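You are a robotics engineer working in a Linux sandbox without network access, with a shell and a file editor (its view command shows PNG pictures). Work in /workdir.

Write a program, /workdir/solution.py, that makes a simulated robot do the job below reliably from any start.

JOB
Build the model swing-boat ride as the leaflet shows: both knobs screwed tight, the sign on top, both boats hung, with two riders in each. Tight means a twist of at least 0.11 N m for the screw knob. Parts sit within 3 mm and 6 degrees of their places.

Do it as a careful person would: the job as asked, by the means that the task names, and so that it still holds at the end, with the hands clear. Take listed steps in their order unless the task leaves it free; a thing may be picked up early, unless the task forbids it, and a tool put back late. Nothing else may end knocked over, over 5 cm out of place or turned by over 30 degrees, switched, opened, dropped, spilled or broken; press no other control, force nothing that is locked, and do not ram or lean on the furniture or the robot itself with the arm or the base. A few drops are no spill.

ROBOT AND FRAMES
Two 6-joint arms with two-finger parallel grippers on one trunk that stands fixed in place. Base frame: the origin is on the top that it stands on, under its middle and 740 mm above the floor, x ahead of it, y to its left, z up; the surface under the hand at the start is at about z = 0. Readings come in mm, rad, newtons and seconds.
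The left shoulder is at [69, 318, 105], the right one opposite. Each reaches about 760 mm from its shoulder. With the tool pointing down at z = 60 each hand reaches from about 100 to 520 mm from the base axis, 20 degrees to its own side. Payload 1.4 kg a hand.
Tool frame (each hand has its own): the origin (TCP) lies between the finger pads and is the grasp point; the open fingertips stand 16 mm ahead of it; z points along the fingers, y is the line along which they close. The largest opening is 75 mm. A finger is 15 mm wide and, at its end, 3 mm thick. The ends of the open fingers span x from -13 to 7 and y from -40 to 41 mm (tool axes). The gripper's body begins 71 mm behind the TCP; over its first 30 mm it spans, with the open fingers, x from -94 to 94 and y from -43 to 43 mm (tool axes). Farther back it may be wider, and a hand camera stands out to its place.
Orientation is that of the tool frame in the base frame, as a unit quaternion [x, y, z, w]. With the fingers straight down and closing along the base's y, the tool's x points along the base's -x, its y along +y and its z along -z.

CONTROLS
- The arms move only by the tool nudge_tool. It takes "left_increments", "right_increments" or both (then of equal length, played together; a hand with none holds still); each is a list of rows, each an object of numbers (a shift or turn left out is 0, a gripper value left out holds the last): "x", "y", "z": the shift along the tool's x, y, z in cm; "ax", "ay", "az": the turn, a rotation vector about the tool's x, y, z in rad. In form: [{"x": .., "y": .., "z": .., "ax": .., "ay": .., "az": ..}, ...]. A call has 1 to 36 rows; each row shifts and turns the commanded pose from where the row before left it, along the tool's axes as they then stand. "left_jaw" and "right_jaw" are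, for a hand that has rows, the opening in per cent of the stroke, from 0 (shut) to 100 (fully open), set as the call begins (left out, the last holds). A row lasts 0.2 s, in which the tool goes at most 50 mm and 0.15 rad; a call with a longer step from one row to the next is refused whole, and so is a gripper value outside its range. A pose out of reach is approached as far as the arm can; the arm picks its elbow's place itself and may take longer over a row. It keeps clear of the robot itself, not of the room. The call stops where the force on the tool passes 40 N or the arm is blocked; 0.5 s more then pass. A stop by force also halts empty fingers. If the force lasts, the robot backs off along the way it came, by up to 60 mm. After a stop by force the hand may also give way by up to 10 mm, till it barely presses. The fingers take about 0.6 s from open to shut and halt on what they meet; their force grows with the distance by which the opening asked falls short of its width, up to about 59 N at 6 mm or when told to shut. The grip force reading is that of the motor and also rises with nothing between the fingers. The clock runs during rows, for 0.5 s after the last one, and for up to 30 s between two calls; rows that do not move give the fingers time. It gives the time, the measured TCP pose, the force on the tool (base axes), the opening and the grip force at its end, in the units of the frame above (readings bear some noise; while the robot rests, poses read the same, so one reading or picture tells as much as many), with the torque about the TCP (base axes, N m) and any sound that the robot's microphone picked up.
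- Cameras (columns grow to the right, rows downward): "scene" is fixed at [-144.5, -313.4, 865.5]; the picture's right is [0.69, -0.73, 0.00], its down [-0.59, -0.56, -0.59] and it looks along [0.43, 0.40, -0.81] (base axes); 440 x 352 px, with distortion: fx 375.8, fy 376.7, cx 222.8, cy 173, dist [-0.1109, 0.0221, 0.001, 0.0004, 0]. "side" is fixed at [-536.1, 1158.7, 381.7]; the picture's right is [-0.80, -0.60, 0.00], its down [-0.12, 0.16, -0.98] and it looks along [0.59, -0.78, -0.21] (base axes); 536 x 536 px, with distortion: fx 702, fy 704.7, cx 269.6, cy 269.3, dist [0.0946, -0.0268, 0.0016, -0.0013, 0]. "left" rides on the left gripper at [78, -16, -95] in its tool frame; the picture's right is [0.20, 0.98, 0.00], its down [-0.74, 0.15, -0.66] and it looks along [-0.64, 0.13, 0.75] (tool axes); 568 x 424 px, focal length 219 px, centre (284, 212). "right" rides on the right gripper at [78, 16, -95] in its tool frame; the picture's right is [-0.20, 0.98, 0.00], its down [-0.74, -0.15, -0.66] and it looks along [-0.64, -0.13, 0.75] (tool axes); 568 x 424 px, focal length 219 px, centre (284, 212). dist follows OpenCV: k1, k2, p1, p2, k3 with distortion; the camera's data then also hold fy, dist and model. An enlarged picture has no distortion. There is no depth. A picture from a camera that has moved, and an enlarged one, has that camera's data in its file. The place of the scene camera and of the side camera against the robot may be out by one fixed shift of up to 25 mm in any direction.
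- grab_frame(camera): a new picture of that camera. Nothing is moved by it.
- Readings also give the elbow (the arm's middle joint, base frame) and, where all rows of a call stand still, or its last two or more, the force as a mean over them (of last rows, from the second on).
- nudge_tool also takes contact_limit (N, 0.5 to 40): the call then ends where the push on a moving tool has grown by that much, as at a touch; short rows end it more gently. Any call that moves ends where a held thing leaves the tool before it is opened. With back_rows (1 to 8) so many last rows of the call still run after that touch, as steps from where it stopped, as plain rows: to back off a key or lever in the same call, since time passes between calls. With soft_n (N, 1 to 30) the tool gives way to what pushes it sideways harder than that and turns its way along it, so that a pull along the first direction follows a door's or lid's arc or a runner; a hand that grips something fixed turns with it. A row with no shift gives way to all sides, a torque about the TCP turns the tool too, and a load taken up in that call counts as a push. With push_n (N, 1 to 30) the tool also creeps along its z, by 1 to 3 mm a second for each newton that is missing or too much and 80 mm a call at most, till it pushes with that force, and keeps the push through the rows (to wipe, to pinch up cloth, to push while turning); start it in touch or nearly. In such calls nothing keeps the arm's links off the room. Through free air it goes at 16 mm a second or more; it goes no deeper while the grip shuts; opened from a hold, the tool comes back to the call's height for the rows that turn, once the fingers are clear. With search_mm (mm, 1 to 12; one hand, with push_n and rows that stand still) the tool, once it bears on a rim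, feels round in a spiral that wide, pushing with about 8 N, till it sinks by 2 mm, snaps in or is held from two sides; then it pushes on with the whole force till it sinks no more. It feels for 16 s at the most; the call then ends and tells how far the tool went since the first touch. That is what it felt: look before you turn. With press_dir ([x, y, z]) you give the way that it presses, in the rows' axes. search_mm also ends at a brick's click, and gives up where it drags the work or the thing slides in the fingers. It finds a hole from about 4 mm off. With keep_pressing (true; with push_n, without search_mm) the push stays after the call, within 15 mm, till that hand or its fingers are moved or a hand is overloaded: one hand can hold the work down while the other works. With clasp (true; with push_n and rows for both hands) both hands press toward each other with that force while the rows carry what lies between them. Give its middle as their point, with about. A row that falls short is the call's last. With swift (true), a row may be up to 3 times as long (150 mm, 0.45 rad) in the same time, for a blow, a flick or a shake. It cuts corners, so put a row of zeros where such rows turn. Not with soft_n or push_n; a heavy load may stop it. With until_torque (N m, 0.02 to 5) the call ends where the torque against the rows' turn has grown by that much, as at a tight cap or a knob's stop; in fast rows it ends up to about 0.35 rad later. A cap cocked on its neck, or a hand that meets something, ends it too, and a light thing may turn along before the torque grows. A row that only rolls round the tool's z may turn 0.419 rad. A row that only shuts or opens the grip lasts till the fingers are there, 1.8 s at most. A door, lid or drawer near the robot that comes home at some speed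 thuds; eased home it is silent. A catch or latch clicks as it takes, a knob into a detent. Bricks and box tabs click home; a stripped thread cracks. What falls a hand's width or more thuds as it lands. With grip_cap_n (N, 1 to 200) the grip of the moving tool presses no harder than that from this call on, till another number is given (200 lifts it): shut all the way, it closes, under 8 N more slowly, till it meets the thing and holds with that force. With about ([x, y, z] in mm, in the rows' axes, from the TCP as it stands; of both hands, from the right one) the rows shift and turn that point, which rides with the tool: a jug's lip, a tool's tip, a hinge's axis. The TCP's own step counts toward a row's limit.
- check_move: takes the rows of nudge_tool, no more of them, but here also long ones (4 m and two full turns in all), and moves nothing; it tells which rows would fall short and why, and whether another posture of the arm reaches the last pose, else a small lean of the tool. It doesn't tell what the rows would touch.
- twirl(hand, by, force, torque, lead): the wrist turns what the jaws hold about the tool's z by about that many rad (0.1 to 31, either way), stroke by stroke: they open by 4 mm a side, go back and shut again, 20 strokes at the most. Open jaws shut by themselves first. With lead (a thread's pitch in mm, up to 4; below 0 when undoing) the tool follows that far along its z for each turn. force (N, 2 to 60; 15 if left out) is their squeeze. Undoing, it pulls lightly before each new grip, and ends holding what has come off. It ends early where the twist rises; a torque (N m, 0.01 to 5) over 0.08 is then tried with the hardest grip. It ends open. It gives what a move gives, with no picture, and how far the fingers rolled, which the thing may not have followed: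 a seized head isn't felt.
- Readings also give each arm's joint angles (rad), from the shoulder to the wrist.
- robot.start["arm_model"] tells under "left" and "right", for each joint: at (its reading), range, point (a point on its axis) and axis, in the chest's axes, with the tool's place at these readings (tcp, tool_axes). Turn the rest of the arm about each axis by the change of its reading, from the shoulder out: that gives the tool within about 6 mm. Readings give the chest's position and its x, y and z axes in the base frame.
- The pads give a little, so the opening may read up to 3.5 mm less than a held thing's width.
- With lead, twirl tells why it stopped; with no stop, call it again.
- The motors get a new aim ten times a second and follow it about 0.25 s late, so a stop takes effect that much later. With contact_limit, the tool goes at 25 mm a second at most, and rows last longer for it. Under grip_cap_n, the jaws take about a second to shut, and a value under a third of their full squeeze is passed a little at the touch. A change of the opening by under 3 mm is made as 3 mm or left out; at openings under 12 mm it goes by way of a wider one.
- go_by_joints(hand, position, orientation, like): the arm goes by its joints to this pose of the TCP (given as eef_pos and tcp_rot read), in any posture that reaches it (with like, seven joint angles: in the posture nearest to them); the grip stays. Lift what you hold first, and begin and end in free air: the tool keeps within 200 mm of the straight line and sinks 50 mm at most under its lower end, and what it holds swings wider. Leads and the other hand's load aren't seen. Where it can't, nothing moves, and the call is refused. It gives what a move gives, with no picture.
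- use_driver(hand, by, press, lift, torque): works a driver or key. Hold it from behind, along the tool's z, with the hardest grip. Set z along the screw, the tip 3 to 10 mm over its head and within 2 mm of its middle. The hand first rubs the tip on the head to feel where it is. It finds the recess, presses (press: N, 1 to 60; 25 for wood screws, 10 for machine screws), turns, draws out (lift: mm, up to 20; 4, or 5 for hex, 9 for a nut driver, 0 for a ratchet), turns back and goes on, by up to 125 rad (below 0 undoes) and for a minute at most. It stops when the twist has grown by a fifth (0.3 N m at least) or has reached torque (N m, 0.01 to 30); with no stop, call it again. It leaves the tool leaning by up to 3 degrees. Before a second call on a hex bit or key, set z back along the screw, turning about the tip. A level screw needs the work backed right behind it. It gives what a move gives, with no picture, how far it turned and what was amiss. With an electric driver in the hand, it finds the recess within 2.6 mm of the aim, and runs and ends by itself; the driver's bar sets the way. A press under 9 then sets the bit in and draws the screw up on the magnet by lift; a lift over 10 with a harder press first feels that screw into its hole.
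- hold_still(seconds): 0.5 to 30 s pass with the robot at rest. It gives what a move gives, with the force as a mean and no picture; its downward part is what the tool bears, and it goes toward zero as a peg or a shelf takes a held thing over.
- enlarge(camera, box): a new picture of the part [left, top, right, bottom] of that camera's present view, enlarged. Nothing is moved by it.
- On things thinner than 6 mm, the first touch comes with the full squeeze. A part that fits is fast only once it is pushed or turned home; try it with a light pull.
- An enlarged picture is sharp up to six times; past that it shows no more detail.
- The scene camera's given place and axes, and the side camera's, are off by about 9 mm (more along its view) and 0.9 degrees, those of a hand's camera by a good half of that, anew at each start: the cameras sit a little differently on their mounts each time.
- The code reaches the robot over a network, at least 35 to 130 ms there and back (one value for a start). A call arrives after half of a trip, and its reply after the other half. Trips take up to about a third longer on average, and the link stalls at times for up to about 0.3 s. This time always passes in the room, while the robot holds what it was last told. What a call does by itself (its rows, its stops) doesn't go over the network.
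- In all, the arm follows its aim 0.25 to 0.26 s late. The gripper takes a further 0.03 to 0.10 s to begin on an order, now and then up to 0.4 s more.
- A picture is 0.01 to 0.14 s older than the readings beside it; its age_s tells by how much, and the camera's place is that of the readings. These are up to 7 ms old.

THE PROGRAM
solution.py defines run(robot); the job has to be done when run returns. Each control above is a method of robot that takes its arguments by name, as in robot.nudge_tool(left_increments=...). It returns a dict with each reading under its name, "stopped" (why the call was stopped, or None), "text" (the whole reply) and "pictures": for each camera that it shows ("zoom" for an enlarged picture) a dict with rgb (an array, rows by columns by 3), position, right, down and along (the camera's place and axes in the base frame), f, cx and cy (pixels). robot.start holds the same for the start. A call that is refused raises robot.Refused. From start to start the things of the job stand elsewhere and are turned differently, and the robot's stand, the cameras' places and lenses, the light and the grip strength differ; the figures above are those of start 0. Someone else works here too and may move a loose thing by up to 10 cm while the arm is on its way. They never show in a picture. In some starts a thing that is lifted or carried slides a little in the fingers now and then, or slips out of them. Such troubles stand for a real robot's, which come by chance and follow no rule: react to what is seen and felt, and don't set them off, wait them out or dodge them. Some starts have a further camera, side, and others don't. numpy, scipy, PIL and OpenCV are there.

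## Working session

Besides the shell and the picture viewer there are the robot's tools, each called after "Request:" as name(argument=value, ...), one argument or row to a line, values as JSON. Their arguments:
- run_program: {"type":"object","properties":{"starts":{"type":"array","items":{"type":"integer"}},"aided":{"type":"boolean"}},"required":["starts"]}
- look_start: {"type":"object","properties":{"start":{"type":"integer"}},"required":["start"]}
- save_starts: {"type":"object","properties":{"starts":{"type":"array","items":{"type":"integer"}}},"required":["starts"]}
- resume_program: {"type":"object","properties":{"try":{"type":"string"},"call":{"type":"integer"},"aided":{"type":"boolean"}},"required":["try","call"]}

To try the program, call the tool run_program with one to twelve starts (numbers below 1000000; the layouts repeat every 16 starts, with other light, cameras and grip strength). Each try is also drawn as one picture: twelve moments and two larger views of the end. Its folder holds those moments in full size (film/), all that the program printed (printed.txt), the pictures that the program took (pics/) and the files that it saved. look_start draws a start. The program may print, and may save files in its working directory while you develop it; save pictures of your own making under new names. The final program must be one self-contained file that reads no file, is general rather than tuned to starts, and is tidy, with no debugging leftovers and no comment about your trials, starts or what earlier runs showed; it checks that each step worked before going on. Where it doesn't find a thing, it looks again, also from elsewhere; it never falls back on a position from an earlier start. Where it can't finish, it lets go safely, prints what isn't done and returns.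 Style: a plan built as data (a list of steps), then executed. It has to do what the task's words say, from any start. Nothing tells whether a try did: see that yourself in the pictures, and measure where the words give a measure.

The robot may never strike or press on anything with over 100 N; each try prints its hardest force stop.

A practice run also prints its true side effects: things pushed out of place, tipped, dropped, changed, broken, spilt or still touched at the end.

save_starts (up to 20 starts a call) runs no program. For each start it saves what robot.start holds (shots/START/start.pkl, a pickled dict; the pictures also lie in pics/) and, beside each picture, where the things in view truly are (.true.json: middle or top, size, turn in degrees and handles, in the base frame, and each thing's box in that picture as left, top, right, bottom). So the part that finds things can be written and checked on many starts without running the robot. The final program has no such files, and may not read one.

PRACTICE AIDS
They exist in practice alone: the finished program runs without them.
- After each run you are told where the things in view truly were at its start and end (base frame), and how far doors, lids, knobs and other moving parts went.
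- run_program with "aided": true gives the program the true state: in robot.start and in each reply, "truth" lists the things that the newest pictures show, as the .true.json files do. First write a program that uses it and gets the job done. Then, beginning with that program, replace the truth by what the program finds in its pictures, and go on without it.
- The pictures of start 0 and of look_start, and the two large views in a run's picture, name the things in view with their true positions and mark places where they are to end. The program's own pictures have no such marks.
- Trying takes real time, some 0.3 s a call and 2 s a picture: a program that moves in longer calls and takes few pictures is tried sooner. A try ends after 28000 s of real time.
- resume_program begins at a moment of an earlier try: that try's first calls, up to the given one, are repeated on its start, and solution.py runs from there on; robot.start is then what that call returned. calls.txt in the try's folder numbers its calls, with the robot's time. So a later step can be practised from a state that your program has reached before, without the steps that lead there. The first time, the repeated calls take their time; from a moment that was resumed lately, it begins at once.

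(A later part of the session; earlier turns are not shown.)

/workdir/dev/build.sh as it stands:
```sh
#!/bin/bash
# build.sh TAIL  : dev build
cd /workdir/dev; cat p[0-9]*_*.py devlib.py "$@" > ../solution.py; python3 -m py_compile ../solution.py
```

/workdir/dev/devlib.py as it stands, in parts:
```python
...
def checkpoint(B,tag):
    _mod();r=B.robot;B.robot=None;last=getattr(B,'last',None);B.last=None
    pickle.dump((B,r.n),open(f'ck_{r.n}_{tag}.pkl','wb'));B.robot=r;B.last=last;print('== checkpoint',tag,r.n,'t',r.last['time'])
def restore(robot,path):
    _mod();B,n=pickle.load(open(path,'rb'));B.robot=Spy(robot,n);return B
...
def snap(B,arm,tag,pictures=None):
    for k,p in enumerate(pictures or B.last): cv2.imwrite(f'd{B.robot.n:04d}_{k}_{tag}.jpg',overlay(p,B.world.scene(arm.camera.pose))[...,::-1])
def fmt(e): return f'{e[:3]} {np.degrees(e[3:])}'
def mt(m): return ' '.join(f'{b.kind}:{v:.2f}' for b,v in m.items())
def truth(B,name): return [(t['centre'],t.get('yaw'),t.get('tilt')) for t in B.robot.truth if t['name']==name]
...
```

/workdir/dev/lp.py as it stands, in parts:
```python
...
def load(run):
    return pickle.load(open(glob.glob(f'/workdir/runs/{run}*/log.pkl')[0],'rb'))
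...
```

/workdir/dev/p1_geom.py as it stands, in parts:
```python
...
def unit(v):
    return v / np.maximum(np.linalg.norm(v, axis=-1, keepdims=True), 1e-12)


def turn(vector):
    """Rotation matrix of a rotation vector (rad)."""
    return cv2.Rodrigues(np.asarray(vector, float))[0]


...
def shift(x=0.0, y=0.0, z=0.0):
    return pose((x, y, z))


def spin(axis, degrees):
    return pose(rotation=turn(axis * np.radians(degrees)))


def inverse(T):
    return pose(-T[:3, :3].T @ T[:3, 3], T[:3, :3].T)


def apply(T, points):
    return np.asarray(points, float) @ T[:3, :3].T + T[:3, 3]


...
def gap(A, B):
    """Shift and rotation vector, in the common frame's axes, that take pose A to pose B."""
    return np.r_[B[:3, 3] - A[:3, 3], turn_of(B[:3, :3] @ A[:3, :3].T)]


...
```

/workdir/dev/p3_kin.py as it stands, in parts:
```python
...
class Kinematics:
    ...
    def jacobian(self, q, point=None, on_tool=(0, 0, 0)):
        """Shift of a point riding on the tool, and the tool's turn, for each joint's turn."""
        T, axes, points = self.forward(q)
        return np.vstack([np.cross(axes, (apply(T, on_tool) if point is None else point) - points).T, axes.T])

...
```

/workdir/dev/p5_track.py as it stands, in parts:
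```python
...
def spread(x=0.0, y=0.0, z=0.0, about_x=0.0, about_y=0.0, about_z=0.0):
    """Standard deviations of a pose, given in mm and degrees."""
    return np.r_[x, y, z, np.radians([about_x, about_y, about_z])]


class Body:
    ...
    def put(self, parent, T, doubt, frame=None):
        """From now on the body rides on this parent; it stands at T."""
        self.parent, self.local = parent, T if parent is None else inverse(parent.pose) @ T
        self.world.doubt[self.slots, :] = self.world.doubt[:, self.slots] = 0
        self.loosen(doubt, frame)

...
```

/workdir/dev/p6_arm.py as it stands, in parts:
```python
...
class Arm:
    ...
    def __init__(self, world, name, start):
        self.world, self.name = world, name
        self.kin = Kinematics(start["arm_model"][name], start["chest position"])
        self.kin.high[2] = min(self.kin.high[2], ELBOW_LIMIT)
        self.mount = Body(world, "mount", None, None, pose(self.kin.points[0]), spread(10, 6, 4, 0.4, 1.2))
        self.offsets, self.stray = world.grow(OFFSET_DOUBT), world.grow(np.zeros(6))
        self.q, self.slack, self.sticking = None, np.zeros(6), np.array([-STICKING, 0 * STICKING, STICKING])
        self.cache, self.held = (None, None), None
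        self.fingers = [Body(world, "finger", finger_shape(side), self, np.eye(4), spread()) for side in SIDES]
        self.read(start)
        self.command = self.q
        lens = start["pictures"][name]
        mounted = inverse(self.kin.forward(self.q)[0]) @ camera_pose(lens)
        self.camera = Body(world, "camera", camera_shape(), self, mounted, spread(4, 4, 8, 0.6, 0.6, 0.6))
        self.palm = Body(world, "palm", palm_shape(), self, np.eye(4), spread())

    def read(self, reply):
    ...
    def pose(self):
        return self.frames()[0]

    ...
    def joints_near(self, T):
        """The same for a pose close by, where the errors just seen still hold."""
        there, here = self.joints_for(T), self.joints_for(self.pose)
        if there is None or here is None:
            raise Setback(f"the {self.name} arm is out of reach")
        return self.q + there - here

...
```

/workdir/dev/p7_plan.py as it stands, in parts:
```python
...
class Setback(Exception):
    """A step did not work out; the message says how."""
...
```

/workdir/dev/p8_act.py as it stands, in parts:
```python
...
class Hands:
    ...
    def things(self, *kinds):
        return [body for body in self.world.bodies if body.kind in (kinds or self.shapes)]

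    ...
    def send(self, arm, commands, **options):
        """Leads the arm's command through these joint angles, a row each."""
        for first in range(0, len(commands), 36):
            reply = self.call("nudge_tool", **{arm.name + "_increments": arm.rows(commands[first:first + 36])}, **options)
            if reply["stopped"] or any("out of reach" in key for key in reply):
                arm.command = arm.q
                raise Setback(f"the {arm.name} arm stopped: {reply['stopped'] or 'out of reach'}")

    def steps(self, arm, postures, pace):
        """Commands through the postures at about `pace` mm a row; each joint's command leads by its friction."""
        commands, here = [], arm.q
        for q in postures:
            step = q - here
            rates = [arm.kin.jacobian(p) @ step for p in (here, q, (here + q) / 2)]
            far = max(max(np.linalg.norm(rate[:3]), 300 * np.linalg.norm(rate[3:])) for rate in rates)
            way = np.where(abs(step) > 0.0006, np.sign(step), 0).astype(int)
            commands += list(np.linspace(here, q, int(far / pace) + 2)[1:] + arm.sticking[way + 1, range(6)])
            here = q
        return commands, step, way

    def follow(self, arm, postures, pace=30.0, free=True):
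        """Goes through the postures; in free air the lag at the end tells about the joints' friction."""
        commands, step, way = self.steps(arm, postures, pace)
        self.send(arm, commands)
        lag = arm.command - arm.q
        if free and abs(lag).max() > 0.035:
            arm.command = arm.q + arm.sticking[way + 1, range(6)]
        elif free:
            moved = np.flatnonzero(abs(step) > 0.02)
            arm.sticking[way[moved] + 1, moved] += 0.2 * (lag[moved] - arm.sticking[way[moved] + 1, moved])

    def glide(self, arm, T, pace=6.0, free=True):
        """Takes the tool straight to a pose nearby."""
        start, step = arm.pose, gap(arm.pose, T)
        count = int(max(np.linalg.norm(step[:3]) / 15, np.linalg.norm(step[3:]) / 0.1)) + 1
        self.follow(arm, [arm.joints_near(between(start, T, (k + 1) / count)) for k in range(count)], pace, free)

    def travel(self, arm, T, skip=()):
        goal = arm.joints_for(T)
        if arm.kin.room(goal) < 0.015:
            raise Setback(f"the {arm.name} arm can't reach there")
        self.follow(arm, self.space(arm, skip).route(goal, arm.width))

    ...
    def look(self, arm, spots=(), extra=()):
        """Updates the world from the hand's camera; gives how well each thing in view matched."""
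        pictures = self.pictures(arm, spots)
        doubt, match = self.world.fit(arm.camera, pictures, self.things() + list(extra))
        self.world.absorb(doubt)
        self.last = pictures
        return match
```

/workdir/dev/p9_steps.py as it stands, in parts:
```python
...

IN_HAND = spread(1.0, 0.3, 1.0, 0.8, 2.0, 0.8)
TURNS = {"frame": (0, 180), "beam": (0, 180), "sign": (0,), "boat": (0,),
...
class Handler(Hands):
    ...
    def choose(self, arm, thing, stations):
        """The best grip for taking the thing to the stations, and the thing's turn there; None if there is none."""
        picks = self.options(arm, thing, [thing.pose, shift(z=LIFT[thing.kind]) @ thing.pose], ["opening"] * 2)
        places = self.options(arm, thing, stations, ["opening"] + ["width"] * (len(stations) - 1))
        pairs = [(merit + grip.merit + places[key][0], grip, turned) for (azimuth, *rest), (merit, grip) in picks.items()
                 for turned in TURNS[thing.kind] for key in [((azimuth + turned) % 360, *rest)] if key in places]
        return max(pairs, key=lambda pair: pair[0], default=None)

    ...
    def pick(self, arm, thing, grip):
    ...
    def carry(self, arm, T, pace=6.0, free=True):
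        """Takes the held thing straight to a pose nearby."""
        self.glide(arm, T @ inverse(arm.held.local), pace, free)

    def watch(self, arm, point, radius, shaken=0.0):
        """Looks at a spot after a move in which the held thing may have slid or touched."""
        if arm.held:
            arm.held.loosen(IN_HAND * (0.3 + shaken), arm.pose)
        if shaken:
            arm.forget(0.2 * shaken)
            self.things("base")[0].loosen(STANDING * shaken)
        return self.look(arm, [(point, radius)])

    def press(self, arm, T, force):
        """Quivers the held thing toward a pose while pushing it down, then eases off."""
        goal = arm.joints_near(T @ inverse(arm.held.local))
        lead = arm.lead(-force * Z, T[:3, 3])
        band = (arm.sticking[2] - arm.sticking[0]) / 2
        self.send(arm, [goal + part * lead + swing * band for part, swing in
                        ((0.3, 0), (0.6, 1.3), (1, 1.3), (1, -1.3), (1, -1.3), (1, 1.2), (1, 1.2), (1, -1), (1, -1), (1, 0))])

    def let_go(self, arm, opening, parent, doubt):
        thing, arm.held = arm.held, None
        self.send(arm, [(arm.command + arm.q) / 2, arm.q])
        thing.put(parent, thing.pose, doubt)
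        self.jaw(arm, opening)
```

Request:
resume_program(
  try="011_start0",
  call=35,
  aided=true,
)

```text
start 0: the program ran to its end; ended at 140 s after 84 calls; force stops 0; side effects: ride beam is still touched; picture: runs/017_start0/film.png
truly, at the start (base frame, mm): ride base middle [338.0, 174.0, 11.0], turned -79.0 degrees; a-frame middle [374.0, 496.0, 91.0], turned -100.0 degrees; a-frame middle [357.0, 398.0, 91.0], turned -100.0 degrees; cross beam middle [187.0, 499.0, 34.0], turned -100.0 degrees; swing boat middle [389.0, -34.0, 88.0], turned -85.0 degrees; swing boat middle [398.0, -134.0, 88.0], turned -85.0 degrees; rider doll middle [218.0, -35.0, 39.0], turned -85.0 degrees; rider doll middle [223.0, -90.0, 39.0], turned -85.0 degrees; rider doll middle [228.0, -145.0, 39.0], turned -85.0 degrees; rider doll middle [234.0, -199.0, 39.0], turned -85.0 degrees; ride sign middle [291.0, -114.0, 33.0], turned -85.0 degrees; screw knob middle [261.0, 516.0, 34.0], turned -100.0 degrees; screw knob middle [244.0, 418.0, 34.0], turned -100.0 degrees; frame board middle [295.0, 480.0, 14.0], turned -100.0 degrees; boat board middle [326.0, -111.0, 10.0], turned -85.0 degrees
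truly, at the end (base frame, mm): ride base middle [323.0, 168.0, 11.0], turned -62.0 degrees; a-frame middle [286.0, 262.0, 101.0], turned -63.0 degrees; a-frame middle [378.0, 84.0, 101.0], turned -63.0 degrees; cross beam middle [324.0, 168.0, 188.0], turned 118.0 degrees; swing boat middle [389.0, -34.0, 88.0], turned -85.0 degrees; swing boat middle [398.0, -134.0, 88.0], turned -85.0 degrees; rider doll middle [218.0, -35.0, 39.0], turned -85.0 degrees; rider doll middle [223.0, -90.0, 39.0], turned -85.0 degrees; rider doll middle [228.0, -145.0, 39.0], turned -85.0 degrees; rider doll middle [234.0, -199.0, 39.0], turned -85.0 degrees; ride sign middle [291.0, -114.0, 33.0], turned -85.0 degrees; screw knob middle [261.0, 516.0, 34.0], turned -100.0 degrees; screw knob middle [244.0, 418.0, 34.0], turned -100.0 degrees; swing-boat ride leaflet middle [614.0, 174.0, 133.0], turned -91.0 degrees; boat board middle [326.0, -111.0, 10.0], turned -85.0 degrees; frame board middle [295.0, 480.0, 14.0], turned -100.0 degrees
1.9168340325324302 90 35 0
board:0.99 board:0.87 base:1.00 frame:0.84 frame:0.76 11.2 [-0.88  0.13  0.57] [ 0.02 -0.07 -0.18]
[-2.  -5.5  3.2] [-3.   4.9  0.1] | [-3.2 -5.1 -3. ] [-3.1  5.1  0.2] | [ 0.5 -4.2 -2.9] [-3.1  5.1  0.3] | [-0.3 -2.1 -7.4] [-2.6  4.8 -0.3] | [-0.1 -0.8 -4.8] [-0.  -0.8  0.1] | [-0.3 -0.9 -5.3] [ 0.1 -0.7 -0.1] | [-0.6 -0.3 -4.1] [ 0.8 -0.4 -0.4]
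[([374.0, 496.0, 91.0], -100.0, 0), ([367.0, 79.0, 106.0], -62.0, 3)]
board:1.00 board:1.00 base:1.00 frame:0.84 frame:0.95 knob:0.89 boat:1.00 [-0.37 -1.91 10.4 ] [-1.73  0.65  0.36] [([374.0, 496.0, 91.0], -100.0, 0), ([378.0, 84.0, 101.0], -63.0, 10)] [([323.0, 168.0, 11.0], -62.0, 0)]
2.1447553507298958 90 25 0
board:1.00 base:0.00 frame:0.80 11.2 [ 5.83 -0.52 -1.32] [-0.12  2.43 -1.02]
[-3.  -3.5  2.9] [-2.8  5.1  0.2] | [-3.4 -3.7 -2.5] [-2.8  5.   0.1] | [ 0.3 -4.5 -4.7] [-3.   5.5 -0.3] | [-0.6 -3.9 -5. ] [-3.   4.4 -0.4] | [ 0.2 -4.1 -1.7] [ 0.3 -0.7 -0.7] | [ 0.2 -1.9 -2.1] [ 0.6 -0.8 -0.6] | [ 0.1 -4.6 -3.9] [-0.4 -0.8 -1.2]
[([273.0, 256.0, 106.0], -63.0, 2), ([378.0, 84.0, 101.0], -63.0, 10)]
board:1.00 base:1.00 frame:0.09 frame:0.76 knob:0.89 knob:0.83 beam:0.76 [-0.33 -4.01 11.26] [-2.84  0.69  0.47] [([286.0, 262.0, 101.0], -63.0, 9), ([378.0, 84.0, 101.0], -63.0, 10)] [([323.0, 168.0, 11.0], -62.0, 0)]
== checkpoint frames 99 t 120.1
1.748597265968764 180 25 180
board:1.00 knob:1.00 knob:0.86 beam:0.79 16.9 [ 0.24 -0.08 -0.77] [0.05 0.2  0.08]
[ 2.31  1.54 36.45] [ 0.06  0.09 -0.09]
[ 0.5   1.77 25.01] [ 0.3  -0.09 -0.09] 180
== checkpoint beam 119 t 139.4
```

```bash
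cd /workdir/dev; python3 - <<'EOF'
s=open('p8_act.py').read()
a=s.index("    def steps(");b=s.index("    def glide(")
s=s[:a]+'''    def follow(self, arm, postures, pace=30.0, free=True):
        """Goes through the postures at about `pace` mm a row; each joint's command leads by its friction."""
        commands, here, aim = [], arm.q, arm.q if free else arm.aim
        for q in postures:
            rates = [arm.kin.jacobian(p) @ (q - aim) for p in (aim, q, (aim + q) / 2)]
            far = max(max(np.linalg.norm(rate[:3]), 300 * np.linalg.norm(rate[3:])) for rate in rates)
            step = q - here
            way = np.where(abs(step) > 0.0006, np.sign(step), 0).astype(int)
            commands += list(np.linspace(aim, q, int(far / pace) + 2)[1:] + arm.sticking[way + 1, range(6)])
            here = aim = q
        self.send(arm, commands)
        arm.aim, lag = aim, arm.command - arm.q
        if free and abs(lag).max() > 0.035:
            arm.command = arm.q + arm.sticking[way + 1, range(6)]
        elif free:
            moved = np.flatnonzero(abs(step) > 0.02)
            arm.sticking[way[moved] + 1, moved] += 0.2 * (lag[moved] - arm.sticking[way[moved] + 1, moved])

'''+s[b:]
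s=s.replace('''                raise Setback(f"the {arm.name} arm stopped: {reply['stopped'] or 'out of reach'}")
''','''                raise Setback(f"the {arm.name} arm stopped: {reply['stopped'] or 'out of reach'}")
        arm.aim = arm.q
''').replace("                arm.command = arm.q\n","                arm.command = arm.aim = arm.q\n")
open('p8_act.py','w').write(s)
s=open('p6_arm.py').read()
s=s.replace("        self.command = self.q\n","        self.command = self.aim = self.q\n");open('p6_arm.py','w').write(s)
s=open('p9_steps.py').read()
s=s.replace("IN_HAND = spread(1.0, 0.3, 1.0, 0.8, 2.0, 0.8)","IN_HAND = spread(0.8, 0.3, 0.8, 0.5, 0.6, 0.5)")
s=s.replace('''    def watch(self''','''    def lean_to(self, arm, *poses, pace=2.5):
        """Aims the held thing at these poses in turn; it stays behind where it meets something."""
        self.follow(arm, [arm.joints_near(T @ inverse(arm.held.local)) for T in poses], pace, False)

    def watch(self''')
open('p9_steps.py','w').write(s)
EOF
cat > x6.py <<'EOF'
def rel(thing,G): return fmt(gap(np.eye(4),inverse(G)@thing.pose))
def tuck(B,L,place,along,across,depth,tilt,start):
    th=L.held;V=along+across-depth*Z;u,w=unit(along),unit(across)
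    def at(a,c,z,part=1): return place()@shift(*(V+a*u+c*w+(depth+z)*Z))@pose(rotation=turn(np.cross(Z,u*tilt+w*4)*np.radians(part)))@shift(*-V)
    def low(): return np.array([u,w,Z])@(apply(inverse(place())@th.pose,V)-V-depth*Z)
    B.carry(L,at(-start,-2,6));B.watch(L,place()[:3,3],50);B.carry(L,at(-start,-2,2));o=[low()]
    B.lean_to(L,at(-start,-2,-4),at(-start,5,-4.5),at(-start,1,-4));o.append(low())
    for a in np.arange(-4,start+4,4):
        B.lean_to(L,at(a,.5,-4));r=low()[0];o.append(low())
        if a-r>4: break
    B.lean_to(L,at(r+3,.5,-4.5,0));o.append(low());B.lean_to(L,at(r+1,0,-depth,0));o.append(low())
    B.press(L,at(r,0,-depth,0),3);o.append(low());B.watch(L,place()[:3,3],50,1);print(*[x.round(1) for x in o],low(),rel(th,place()))
def run(robot):
    B=restore(robot,'/workdir/runs/011_start0/ck_35_base.pkl')
    L=B.arms[0];base=B.things('base')[0];L.aim=L.q
    for fr,s in zip(B.things('frame'),(1,-1)):
        G=base.pose@shift(s*100,0,22)
        m,g,tn=B.choose(L,fr,[G,shift(z=25)@G]);print(m,g.azimuth,g.tilt,tn)
        m=B.pick(L,fr,g);print(mt(m),L.width,fmt(gap(inverse(g.pose),fr.local)));snap(B,L,'held')
        place=lambda:base.pose@shift(s*100,0,22)@spin(Z,tn)
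        B.travel(L,shift(z=30)@place()@inverse(fr.local));B.watch(L,G[:3,3],60)
        for sx,sy in((1,-1),(-1,-1),(1,1)):
            tuck(B,L,place,30*sy*Y,6*sx*X,14,8,14);print('   ',truth(B,'a-frame')[-1 if s>0 else 0])
            if sy<0: B.glide(L,shift(z=22)@L.pose,3,False);B.watch(L,G[:3,3],60,1)
        B.let_go(L,g.opening,base,spread(1,2,2,2,1,1));B.glide(L,shift(z=45)@L.pose);m=B.look(L);print(mt(m),rel(fr,place()),truth(B,'a-frame'),truth(B,'ride base'))
        fr.put(base,place(),spread(.3,.3,.1,.1,.2,.3))
    checkpoint(B,'frames')
    bm=B.things('beam')[0];G=base.pose@shift(0,0,163)
    m,g,tn=B.choose(L,bm,[G,shift(z=28)@G]);print(m,g.azimuth,g.tilt,tn)
    m=B.pick(L,bm,g);print(mt(m),L.width,fmt(gap(inverse(g.pose),bm.local)));snap(B,L,'held')
    place=lambda:base.pose@shift(0,0,163)@spin(Z,tn)
    B.travel(L,shift(z=36)@place()@inverse(bm.local));B.watch(L,G[:3,3],110);print(rel(bm,place()))
    B.carry(L,shift(z=25)@place());B.watch(L,G[:3,3],110);print(rel(bm,place()),tn);snap(B,L,'over');checkpoint(B,'beam')
EOF
./build.sh x6.py
```

```text
(no output)
```

Request:
resume_program(
  try="011_start0",
  call=35,
  aided=true,
)

```text
start 0: the program ran to its end; ended at 235 s after 155 calls; force stops 0; side effects: ride beam is still touched; picture: runs/018_start0/film.png
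truly, at the start (base frame, mm): ride base middle [338.0, 174.0, 11.0], turned -79.0 degrees; a-frame middle [374.0, 496.0, 91.0], turned -100.0 degrees; a-frame middle [357.0, 398.0, 91.0], turned -100.0 degrees; cross beam middle [187.0, 499.0, 34.0], turned -100.0 degrees; swing boat middle [389.0, -34.0, 88.0], turned -85.0 degrees; swing boat middle [398.0, -134.0, 88.0], turned -85.0 degrees; rider doll middle [218.0, -35.0, 39.0], turned -85.0 degrees; rider doll middle [223.0, -90.0, 39.0], turned -85.0 degrees; rider doll middle [228.0, -145.0, 39.0], turned -85.0 degrees; rider doll middle [234.0, -199.0, 39.0], turned -85.0 degrees; ride sign middle [291.0, -114.0, 33.0], turned -85.0 degrees; screw knob middle [261.0, 516.0, 34.0], turned -100.0 degrees; screw knob middle [244.0, 418.0, 34.0], turned -100.0 degrees; frame board middle [295.0, 480.0, 14.0], turned -100.0 degrees; boat board middle [326.0, -111.0, 10.0], turned -85.0 degrees
truly, at the end (base frame, mm): ride base middle [323.0, 168.0, 11.0], turned -63.0 degrees; a-frame middle [277.0, 256.0, 93.0], turned -63.0 degrees; a-frame middle [336.0, 157.0, 28.0], turned 61.0 degrees; cross beam middle [324.0, 165.0, 188.0], turned 117.0 degrees; swing boat middle [389.0, -34.0, 88.0], turned -85.0 degrees; swing boat middle [398.0, -134.0, 88.0], turned -85.0 degrees; rider doll middle [218.0, -35.0, 39.0], turned -85.0 degrees; rider doll middle [223.0, -90.0, 39.0], turned -85.0 degrees; rider doll middle [228.0, -145.0, 39.0], turned -85.0 degrees; rider doll middle [234.0, -199.0, 39.0], turned -85.0 degrees; ride sign middle [291.0, -114.0, 33.0], turned -85.0 degrees; screw knob middle [261.0, 516.0, 34.0], turned -100.0 degrees; screw knob middle [244.0, 418.0, 34.0], turned -100.0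 degrees; swing-boat ride leaflet middle [614.0, 174.0, 133.0], turned -91.0 degrees; boat board middle [326.0, -111.0, 10.0], turned -85.0 degrees; frame board middle [295.0, 480.0, 14.0], turned -100.0 degrees
1.9168340325324302 90 35 0
board:1.00 board:0.53 base:1.00 frame:0.84 frame:0.76 11.2 [-0.33  0.36  0.18] [-0.22  0.17 -0.26]
[-13.4  -0.7  -0.5] [-14.2  -1.   -5.5] [-3.9 -1.1 -6.2] [ 0.2  0.1 -2.6] [ 0.3 -0.4 -4.9] [ 2.  -0.9 -4.1] [ 1.  -0.3 -7.3] [  1.   -0.7 -14.7] [  1.2  -0.8 -15. ] [ -3.21  -1.52 -15.22] [-1.25  2.91 -0.49] [ 1.28  0.59 -0.22]
    ([369.0, 79.0, 94.0], -63.0, 1)
[-13.2  -1.5   0.4] [-13.1   1.4  -4.2] [-4.8  1.2 -4.2] [-3.7  1.3 -3.3] [-1.7  0.7 -2.6] [ 4.1  1.5 -3. ] [ 2.8  1.3 -4.2] [ 2.3  1.3 -4.4] [ 2.48  1.7  -3.84] [-1.21 -2.54 10.06] [-0.24 -0.26 -1.05]
    ([365.0, 78.0, 105.0], -63.0, 4)
[-11.7  -0.5   1.9] [-10.2   1.8  -1.7] [-4.7  5.4 -1.2] [-4.3  4.6 -1.9] [-0.6  5.  -0.2] [ 0.3  5.3 -0.7] [ 1.   4.6 -1.2] [1.62 6.02 0.31] [ 5.3   1.22 13.07] [ 2.07 -1.38 -0.76]
    ([369.0, 75.0, 107.0], -63.0, 2)
board:0.99 board:1.00 base:0.97 frame:0.16 frame:0.96 boat:1.00 [ 3.07 -0.42 12.31] [ 4.21 -3.61  0.28] [([374.0, 496.0, 91.0], -100.0, 0), ([364.0, 81.0, 107.0], -63.0, 6)] [([323.0, 168.0, 11.0], -63.0, 0)]
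2.1447553507298958 90 25 0
board:0.99 frame:0.80 11.2 [ 1.46  0.1  -2.13] [-0.07  0.28 -0.1 ]
[-12.7  -1.3   0.9] [-12.2  -1.7  -4.5] [-3.  -0.5 -4. ] [-2.6 -0.9 -3.3] [-2.2 -0.4 -3.3] [-1.9  0.4 -4. ] [ -2.2  -0.3 -13.7] [ -2.3  -0.4 -13.3] [ -1.92  -0.9  -13.82] [-0.9   1.89  0.23] [0.06 0.25 0.13]
    ([278.0, 257.0, 94.0], -62.0, 1)
[-13.9  -2.2   2.9] [-12.3   0.5  -3.6] [-3.   1.1 -3.8] [-3.   1.1 -4. ] [-1.3 -1.  -2.2] [-2.1 -0.  -3.1] [ -2.3   0.3 -13.7] [ -2.6   0.4 -14. ] [ -2.12   0.95 -14.26] [-0.98  2.16 -0.35] [-0.12  0.21  0.15]
    ([278.0, 257.0, 94.0], -62.0, 1)
[-11.7  -0.3   1.8] [-15.6  -1.4  -4.3] [-5.2  0.8 -2.7] [-0.2 -0.  -2.8] [ 4.6 -0.  -2.8] [ 5.1  0.5 -2.7] [ 5.6  0.3 -2.5] [ 4.6  0.4 -2.3] [  4.4   0.2 -10.8] [  4.   -0.5 -13.9] [  2.67  -0.89 -14.92] [-0.92  2.92 -0.42] [-0.9   0.31 -0.21]
    ([279.0, 257.0, 95.0], -63.0, 2)
board:0.99 base:0.95 frame:0.05 frame:0.80 knob:0.89 knob:0.87 beam:0.76 [-0.32  1.62 -1.2 ] [0.98 0.13 0.01] [([277.0, 256.0, 93.0], -63.0, 0), ([336.0, 157.0, 28.0], 61.0, 90)] [([323.0, 168.0, 11.0], -63.0, 0)]
== checkpoint frames 170 t 216.0
1.7458900819173957 180 25 180
board:1.00 knob:0.89 knob:0.84 beam:0.80 16.9 [-2.81 -0.08 -1.27] [ 0.15 -0.24 -0.29]
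[-3.75 -0.84 39.8 ] [-0.4   0.39  0.28]
[-2.32  1.02 25.63] [ 0.08  0.09 -0.17] 180
== checkpoint beam 190 t 235.2
```

```bash
cd /workdir/dev; cat e5.py c10.py; python3 c10.py | head -70
```

```text
def run(robot):
    x=XJ(robot);rng=np.random.default_rng(1);out=[]
    for h in('left','right'):
        T=x.T(h);x.cmd[h]=T;az=np.degrees(np.arctan2(T[1,3]-x.K[h].points[0,1],T[0,3]-60))
        x.go(h,shift(0,0,20)@T);x.go(h,pose(T[:3,3]+[0,0,130])@spin(Z,az)@spin(Y,-35)@spin(Z,-az)@pose(rotation=T[:3,:3]))
    P=tool_pose((200,-520,250),-60,35);x.goq('right',x.K['right'].solve(P))
    h='left';K=x.K[h];P=tool_pose((300,200,220),-20,35);x.goq(h,K.solve(P));x.sync(h,P);q0=K.solve(P)
    while len(out)<260:
        p=rng.uniform([80,-150,40],[330,560,260])
        T=tool_pose(p,rng.uniform(-180,180),rng.uniform(-40,70))@spin(X,rng.uniform(-15,15));q=K.solve(T)
        if K.room(q)<.02: continue
        Q=[q0+(q-q0)*i/36 for i in range(37)];Ts=[K.forward(a)[0] for a in Q]
        rows=[dict(zip(('x','y','z','ax','ay','az'),np.r_[E[:3,3]/10,turn_of(E)].tolist())) for a,b in zip(Ts,Ts[1:]) for E in[inverse(a)@b]]
        try: r=robot.check_move(left_increments=rows)
        except robot.Refused as e: r={'text':'REF '+str(e)}
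        out.append((Q,r))
    pickle.dump((out,robot.start['arm_model']),open('chk.pkl','wb'))
__name__='x';exec(open('/workdir/dev/f1.py').read());import re
out,am=pickle.load(open(glob.glob('../runs/009*/chk.pkl')[0],'rb'))
W,arms,th,fix=setup(1);a=arms['left']
bb=lambda a,ra,b,rb:(np.linalg.norm(a[:,None]-b,axis=2)-ra[:,None]-rb)
def f(q):
    c,r=a.balls(q);D=bb(c[-4:],r[-4:],c[:7],r[:7]);return np.r_[np.degrees(q[2]),D[:,:2].min(1),D[:,2:].min(1),bb(c[2:],r[2:],MAST[0],np.full(8,55.)).min()]
ok=[]
for Q,r in out:
    m=re.search(r'row (\d+)',r['text']);i=int(m.group(1)) if m else 38
    if m and 'body' in r['text']: print(f(Q[i]).round(0))
    ok+=[f(q) for q in Q[max(i-8,0):i-1]]
ok=np.array(ok);print('ok max j3',np.sort(ok[:,0])[-30::3]);print(np.sort(ok[:,1:],0)[[0,5,20,60]].round(0))
W,arms,th,fix=setup(8);a=arms['left'];b=th['beam'][0];sp=Space(a,arms['right'],fix,[b])
for g in grips_for('beam')[::2]:
    q=a.joints_for(b.pose@g.pose);print(g.azimuth,g.tilt,np.degrees(q).round(0),round(sp.arm_room(q)),round(sp.hand_room(b.pose@g.pose,40,10),1))
[138. 121.  26.   7. 139.  79.  -1.   1. 108. 128.]
[144. 106.  34.  11.  35.  64.   6.   6.  25. 115.]
[106. 249. 189. 173. 187. 181. 152. 169. 183. -36.]
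[133. 153.  70.  22.  55. 105.  36.  -1. -27. 201.]
[140. 150.  95.  75.  17. 110.  63.  55. -23. 158.]
[143. 108.  31.  18.  88.  78.  16.  21.  37.  41.]
[140. 118.  33.  11. 104.  75.   3.   4.  87.  58.]
[133. 165.  96.  62.  43. 117.  60.  34.  -8. 149.]
[140. 158. 110.  96.  23. 117.  76.  73. -16. 161.]
[136. 132.  38.   2. 114.  89.  11.  -8.  69. 200.]
[147. 129.  86.  79.  -0.  92.  56.  64. -27. 111.]
[121. 229. 190. 192. 154. 184. 163. 185. 153. -25.]
[151.  84.  24.  49. 124.  64.  24.  63. 100. 166.]
[144. 105.  24.  15. 103.  72.   6.  22.  95.  97.]
[137. 162. 105.  82.  30. 118.  69.  56. -14.  69.]
[142. 151. 106.  96.  20. 116.  79.  83.  -8. 211.]
[132. 147.  52.   4. 100. 101.  25. -10.  52. 188.]
[118. 220. 160. 162. 217. 178. 147. 162. 163. -44.]
[136. 147.  72.  32.  40. 101.  36.   7. -28.  19.]
[139. 122.  30.   5. 119.  81.   4.  -2.  82. 141.]
[136. 139.  50.  11.  92.  91.  16.  -9.  58. 124.]
[149.  81.   7.  32. 145.  59.   3.  45. 123. 204.]
[136. 132.  39. -15.  65.  83.   3. -41.   7. 163.]
[140. 119.  28.  10. 127.  77.   0.   2.  99. 114.]
[144. 108.  28.  41. 164.  69.  -0.  32. 135. 139.]
ok max j3 [149.83 151.14 153.26 154.9  156.23 157.38 159.02 160.71 162.38 164.04]
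[[ 78.  13. -26. -16.  50.  -8. -29. -23. -43.]
 [ 95.  26.  -3.  -8.  65.  11. -13. -17. -24.]
 [106.  42.  20.  21.  76.  18.   4.  -5. -12.]
 [125.  56.  30.  39.  90.  32.  18.   3.  13.]]
0 -35 [ -39.  -50.  167.   35.  113. -144.] 6 5.4
0 -25 [ -47.  -42.  159.   41.  104. -148.] 16 5.3
0 -15 [ -53.  -33.  151.   48.   97. -153.] 26 5.5
0 -5 [ -57.  -24.  143.   55.   92. -157.] 30 5.9
0 5 [ -61.  -14.  135.   63.   88. -160.] 30 5.7
0 15 [ -64.   -4.  127.   71.   86. -163.] 30 4.9
0 25 [ -66.    5.  119.   80.   84. -166.] 30 4.4
0 35 [ -68.   15.  111.   88.   82. -169.] 30 4.1
0 45 [ -69.   24.  103.   97.   81. -171.] 30 4.2
180 -35 [-70.  33.  96.  85.  84.   9.] 30 5.4
180 -25 [-70.  24. 104.  77.  85.  10.] 30 5.3
180 -15 [-69.  15. 111.  68.  87.  12.] 30 5.5
180 -5 [-67.   5. 119.  60.  89.  14.] 30 5.9
180 5 [-66.  -4. 127.  52.  91.  15.] 30 5.7
180 15 [-63. -14. 135.  44.  95.  17.] 25 4.9
180 25 [-61. -24. 143.  37.  99.  19.] 12 4.4
180 35 [-57. -34. 151.  29. 104.  20.] 4 4.1
180 45 [-52. -44. 159.  23. 110.  22.] -5 4.2
```

```bash
cd /workdir/dev; cat > x4.py <<'EOF'
def run(robot):
    B=restore(robot,'/workdir/runs/011_start0/ck_55_low.pkl')
    L=B.arms[0];L.aim=L.q;B.glide(L,shift(z=25)@L.pose);q0=L.q.copy();D=[];rng=np.random.default_rng(0)
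    band=np.radians([.3,.55,.58,.5,.35,.4])
    def go(tag,cs):
        q=L.q.copy();B.send(L,cs);D.append((tag,L.command-q0,q-q0,L.q-q0))
    for k in range(12):
        s=rng.choice([-1,1],6);go('back',[q0-s*np.radians(1.6)]*2);go('fast',[q0+s*band]*2)
        go('back',[q0-s*np.radians(1.6)]*2);go('slow',list(np.linspace(L.command,q0+s*band,8)[1:]))
        for i in range(3): go('inc',[L.command+s*np.radians(.1)])
        go('back',[q0-s*np.radians(1.6)]*2);go('dither',[q0+s*sw*band for sw in np.linspace(1.6,.6,14)*(-1)**np.arange(14)]+[q0])
        go('back',[q0-s*np.radians(1.6)]*2);go('dither2',[q0+s*sw*band for sw in np.linspace(2.2,.8,20)*(-1)**np.arange(20)]+[q0])
    pickle.dump(D,open('D.pkl','wb'))
EOF
./build.sh x4.py
```

```text
(no output)
```

Request:
resume_program(
  try="011_start0",
  call=55,
  aided=true,
)

```text
start 0: the program crashed; ended at 272 s after 130 calls; force stops 0; side effects: ride frame is still touched; picture: runs/019_start0/film.png
truly, at the start (base frame, mm): ride base middle [338.0, 174.0, 11.0], turned -79.0 degrees; a-frame middle [374.0, 496.0, 91.0], turned -100.0 degrees; a-frame middle [357.0, 398.0, 91.0], turned -100.0 degrees; cross beam middle [187.0, 499.0, 34.0], turned -100.0 degrees; swing boat middle [389.0, -34.0, 88.0], turned -85.0 degrees; swing boat middle [398.0, -134.0, 88.0], turned -85.0 degrees; rider doll middle [218.0, -35.0, 39.0], turned -85.0 degrees; rider doll middle [223.0, -90.0, 39.0], turned -85.0 degrees; rider doll middle [228.0, -145.0, 39.0], turned -85.0 degrees; rider doll middle [234.0, -199.0, 39.0], turned -85.0 degrees; ride sign middle [291.0, -114.0, 33.0], turned -85.0 degrees; screw knob middle [261.0, 516.0, 34.0], turned -100.0 degrees; screw knob middle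 [244.0, 418.0, 34.0], turned -100.0 degrees; frame board middle [295.0, 480.0, 14.0], turned -100.0 degrees; boat board middle [326.0, -111.0, 10.0], turned -85.0 degrees
truly, at the end (base frame, mm): ride base middle [323.0, 168.0, 11.0], turned -62.0 degrees; a-frame middle [374.0, 496.0, 91.0], turned -100.0 degrees; a-frame middle [362.0, 86.0, 131.0], turned -64.0 degrees; cross beam middle [187.0, 499.0, 34.0], turned -100.0 degrees; swing boat middle [389.0, -34.0, 88.0], turned -85.0 degrees; swing boat middle [398.0, -134.0, 88.0], turned -85.0 degrees; rider doll middle [218.0, -35.0, 39.0], turned -85.0 degrees; rider doll middle [223.0, -90.0, 39.0], turned -85.0 degrees; rider doll middle [228.0, -145.0, 39.0], turned -85.0 degrees; rider doll middle [234.0, -199.0, 39.0], turned -85.0 degrees; ride sign middle [291.0, -114.0, 33.0], turned -85.0 degrees; screw knob middle [261.0, 516.0, 34.0], turned -100.0 degrees; screw knob middle [243.0, 418.0, 34.0], turned -100.0 degrees; boat board middle [326.0, -111.0, 10.0], turned -85.0 degrees; swing-boat ride leaflet middle [614.0, 174.0, 133.0], turned -91.0 degrees; frame board middle [295.0, 480.0, 14.0], turned -100.0 degrees
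Traceback (most recent call last):
  File "solution.py", line 1091, in run
    go('back',[q0-s*np.radians(1.6)]*2);go('dither',[q0+s*sw*band for sw in np.linspace(1.6,.6,14)*(-1)**np.arange(14)]+[q0])
    ~~^^^^^^^^^^^^^^^^^^^^^^^^^^^^^^^^^
  File "solution.py", line 1086, in go
    q=L.q.copy();B.send(L,cs);D.append((tag,L.command-q0,q-q0,L.q-q0))
                 ~~~~~~^^^^^^
  File "solution.py", line 874, in send
    reply = self.call("nudge_tool", **{arm.name + "_increments": arm.rows(commands[first:first + 36])}, **options)
  File "solution.py", line 866, in call
    reply = getattr(self.robot, control)(**arguments)
  File "solution.py", line 1031, in g
    s.n+=1;r=f(**kw)
             ~^^^^^^
Refused: row 1 steps farther than a row can; nothing moved
```

```bash
cd /workdir/runs/019_start0; python3 -c "
import pickle,numpy as np
np.set_printoptions(precision=2,suppress=True,linewidth=200)
D=pickle.load(open('D.pkl','rb'))
for tag in('back','fast','slow','dither','dither2'):
    d=[x for x in D if x[0]==tag];lag=np.degrees([x[1]-x[3] for x in d]);way=np.sign([x[1]-x[2] for x in d])
    print(tag)
    for s in(1,-1): print('  ',s,np.array([lag[way[:,j]==s,j].mean() for j in range(6)]),np.array([lag[way[:,j]==s,j].std() for j in range(6)]))
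for x in [x for x in D if x[0]=='inc'][:9]: print(np.degrees(x[3]-x[2]),np.degrees(x[1]-x[3]))
"
```

```text
Traceback (most recent call last):
  File "<string>", line 4, in <module>
    D=pickle.load(open('D.pkl','rb'))
                  ~~~~^^^^^^^^^^^^^^
FileNotFoundError: [Errno 2] No such file or directory: 'D.pkl'
```

```bash
cd /workdir/dev; sed -i 's/np.radians(1.6)/np.radians(1.3)/g; s/range(12)/range(10)/; s/    pickle.dump(D/        pickle.dump(D/' x4.py; ./build.sh x4.py
```

```text
(no output)
```

Request:
resume_program(
  try="011_start0",
  call=55,
  aided=true,
)

```text
start 0: the program ran to its end; ended at 247 s after 111 calls; force stops 0; side effects: ride frame is still touched; picture: runs/020_start0/film.png
truly, at the start (base frame, mm): ride base middle [338.0, 174.0, 11.0], turned -79.0 degrees; a-frame middle [374.0, 496.0, 91.0], turned -100.0 degrees; a-frame middle [357.0, 398.0, 91.0], turned -100.0 degrees; cross beam middle [187.0, 499.0, 34.0], turned -100.0 degrees; swing boat middle [389.0, -34.0, 88.0], turned -85.0 degrees; swing boat middle [398.0, -134.0, 88.0], turned -85.0 degrees; rider doll middle [218.0, -35.0, 39.0], turned -85.0 degrees; rider doll middle [223.0, -90.0, 39.0], turned -85.0 degrees; rider doll middle [228.0, -145.0, 39.0], turned -85.0 degrees; rider doll middle [234.0, -199.0, 39.0], turned -85.0 degrees; ride sign middle [291.0, -114.0, 33.0], turned -85.0 degrees; screw knob middle [261.0, 516.0, 34.0], turned -100.0 degrees; screw knob middle [244.0, 418.0, 34.0], turned -100.0 degrees; frame board middle [295.0, 480.0, 14.0], turned -100.0 degrees; boat board middle [326.0, -111.0, 10.0], turned -85.0 degrees
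truly, at the end (base frame, mm): ride base middle [323.0, 168.0, 11.0], turned -62.0 degrees; a-frame middle [374.0, 496.0, 91.0], turned -100.0 degrees; a-frame middle [367.0, 83.0, 135.0], turned -64.0 degrees; cross beam middle [187.0, 499.0, 34.0], turned -100.0 degrees; swing boat middle [389.0, -34.0, 88.0], turned -85.0 degrees; swing boat middle [398.0, -134.0, 88.0], turned -85.0 degrees; rider doll middle [218.0, -35.0, 39.0], turned -85.0 degrees; rider doll middle [223.0, -90.0, 39.0], turned -85.0 degrees; rider doll middle [228.0, -145.0, 39.0], turned -85.0 degrees; rider doll middle [234.0, -199.0, 39.0], turned -85.0 degrees; ride sign middle [291.0, -114.0, 33.0], turned -85.0 degrees; screw knob middle [261.0, 516.0, 34.0], turned -100.0 degrees; screw knob middle [243.0, 418.0, 34.0], turned -100.0 degrees; boat board middle [326.0, -111.0, 10.0], turned -85.0 degrees; swing-boat ride leaflet middle [614.0, 174.0, 133.0], turned -91.0 degrees; frame board middle [295.0, 480.0, 14.0], turned -100.0 degrees
```

```bash
cd /workdir/runs/020_start0; python3 -c "
import pickle,numpy as np
np.set_printoptions(precision=2,suppress=True,linewidth=200)
D=pickle.load(open('D.pkl','rb'))
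for tag in('back','fast','slow','dither','dither2'):
    d=[x for x in D if x[0]==tag];lag=np.degrees([x[1]-x[3] for x in d]);way=np.sign([x[1]-x[2] for x in d])
    print(tag)
    for s in(1,-1): print('  ',s,np.array([lag[way[:,j]==s,j].mean() for j in range(6)]),np.array([lag[way[:,j]==s,j].std() for j in range(6)]))
for x in [x for x in D if x[0]=='inc'][:9]: print(np.degrees(x[3]-x[2]),np.degrees(x[1]-x[3]))
"
```

```text
back
   1 [0.15 0.83 0.12 0.41 0.6  0.37] [0.15 0.24 0.35 0.3  0.11 0.11]
   -1 [-0.35 -0.86 -0.82 -0.63 -0.26 -0.38] [0.13 0.24 0.51 0.31 0.1  0.18]
fast
   1 [0.25 0.76 0.53 0.6  0.64 0.3 ] [0.1  0.18 0.16 0.16 0.15 0.23]
   -1 [-0.35 -0.61 -1.24 -0.62 -0.14 -0.1 ] [0.18 0.1  0.19 0.27 0.12 0.19]
slow
   1 [0.1  0.7  0.14 0.36 0.68 0.26] [0.06 0.14 0.18 0.22 0.11 0.24]
   -1 [-0.38 -0.81 -0.77 -0.68 -0.31 -0.49] [0.06 0.11 0.26 0.19 0.13 0.03]
dither
   1 [-0.    0.14 -0.49 -0.08  0.28  0.05] [0.07 0.11 0.32 0.21 0.17 0.12]
   -1 [-0.03  0.06 -0.38  0.    0.2   0.06] [0.05 0.09 0.19 0.15 0.04 0.13]
dither2
   1 [-0.01  0.11 -0.59  0.03  0.15  0.03] [0.05 0.2  0.13 0.16 0.12 0.14]
   -1 [-0.09  0.14 -0.49  0.06  0.15  0.09] [0.09 0.17 0.18 0.15 0.04 0.13]
[-0.03 -0.09  0.55 -0.46 -0.23 -0.5 ] [ 0.2   0.96 -0.15 -0.42 -0.27 -0.06]
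[0.05 0.08 0.14 0.09 0.02 0.1 ] [ 0.26  0.97 -0.19 -0.61 -0.4  -0.26]
[ 0.2   0.11  0.16 -0.18 -0.19 -0.37] [ 0.16  0.96 -0.24 -0.53 -0.31  0.  ]
[-0.07  0.03 -0.11  0.08 -0.01  0.04] [-0.42 -0.79 -0.42  0.09  0.67  0.26]
[-0.1  -0.1  -0.   -0.    0.2   0.23] [-0.42 -0.79 -0.52  0.2   0.57  0.13]
[-0.16  0.04 -0.16  0.16  0.07 -0.01] [-0.37 -0.93 -0.46  0.13  0.59  0.24]
[ 0.01 -0.07  0.44 -0.08  0.02  0.06] [ 0.17  0.99 -0.33  0.63  0.82  0.49]
[ 0.07  0.38 -0.18  0.37  0.08  0.48] [ 0.2   0.71 -0.05  0.37  0.84  0.11]
[ 0.21 -0.06  0.19 -0.13  0.27 -0.05] [ 0.09  0.88 -0.14  0.59  0.67  0.26]
```

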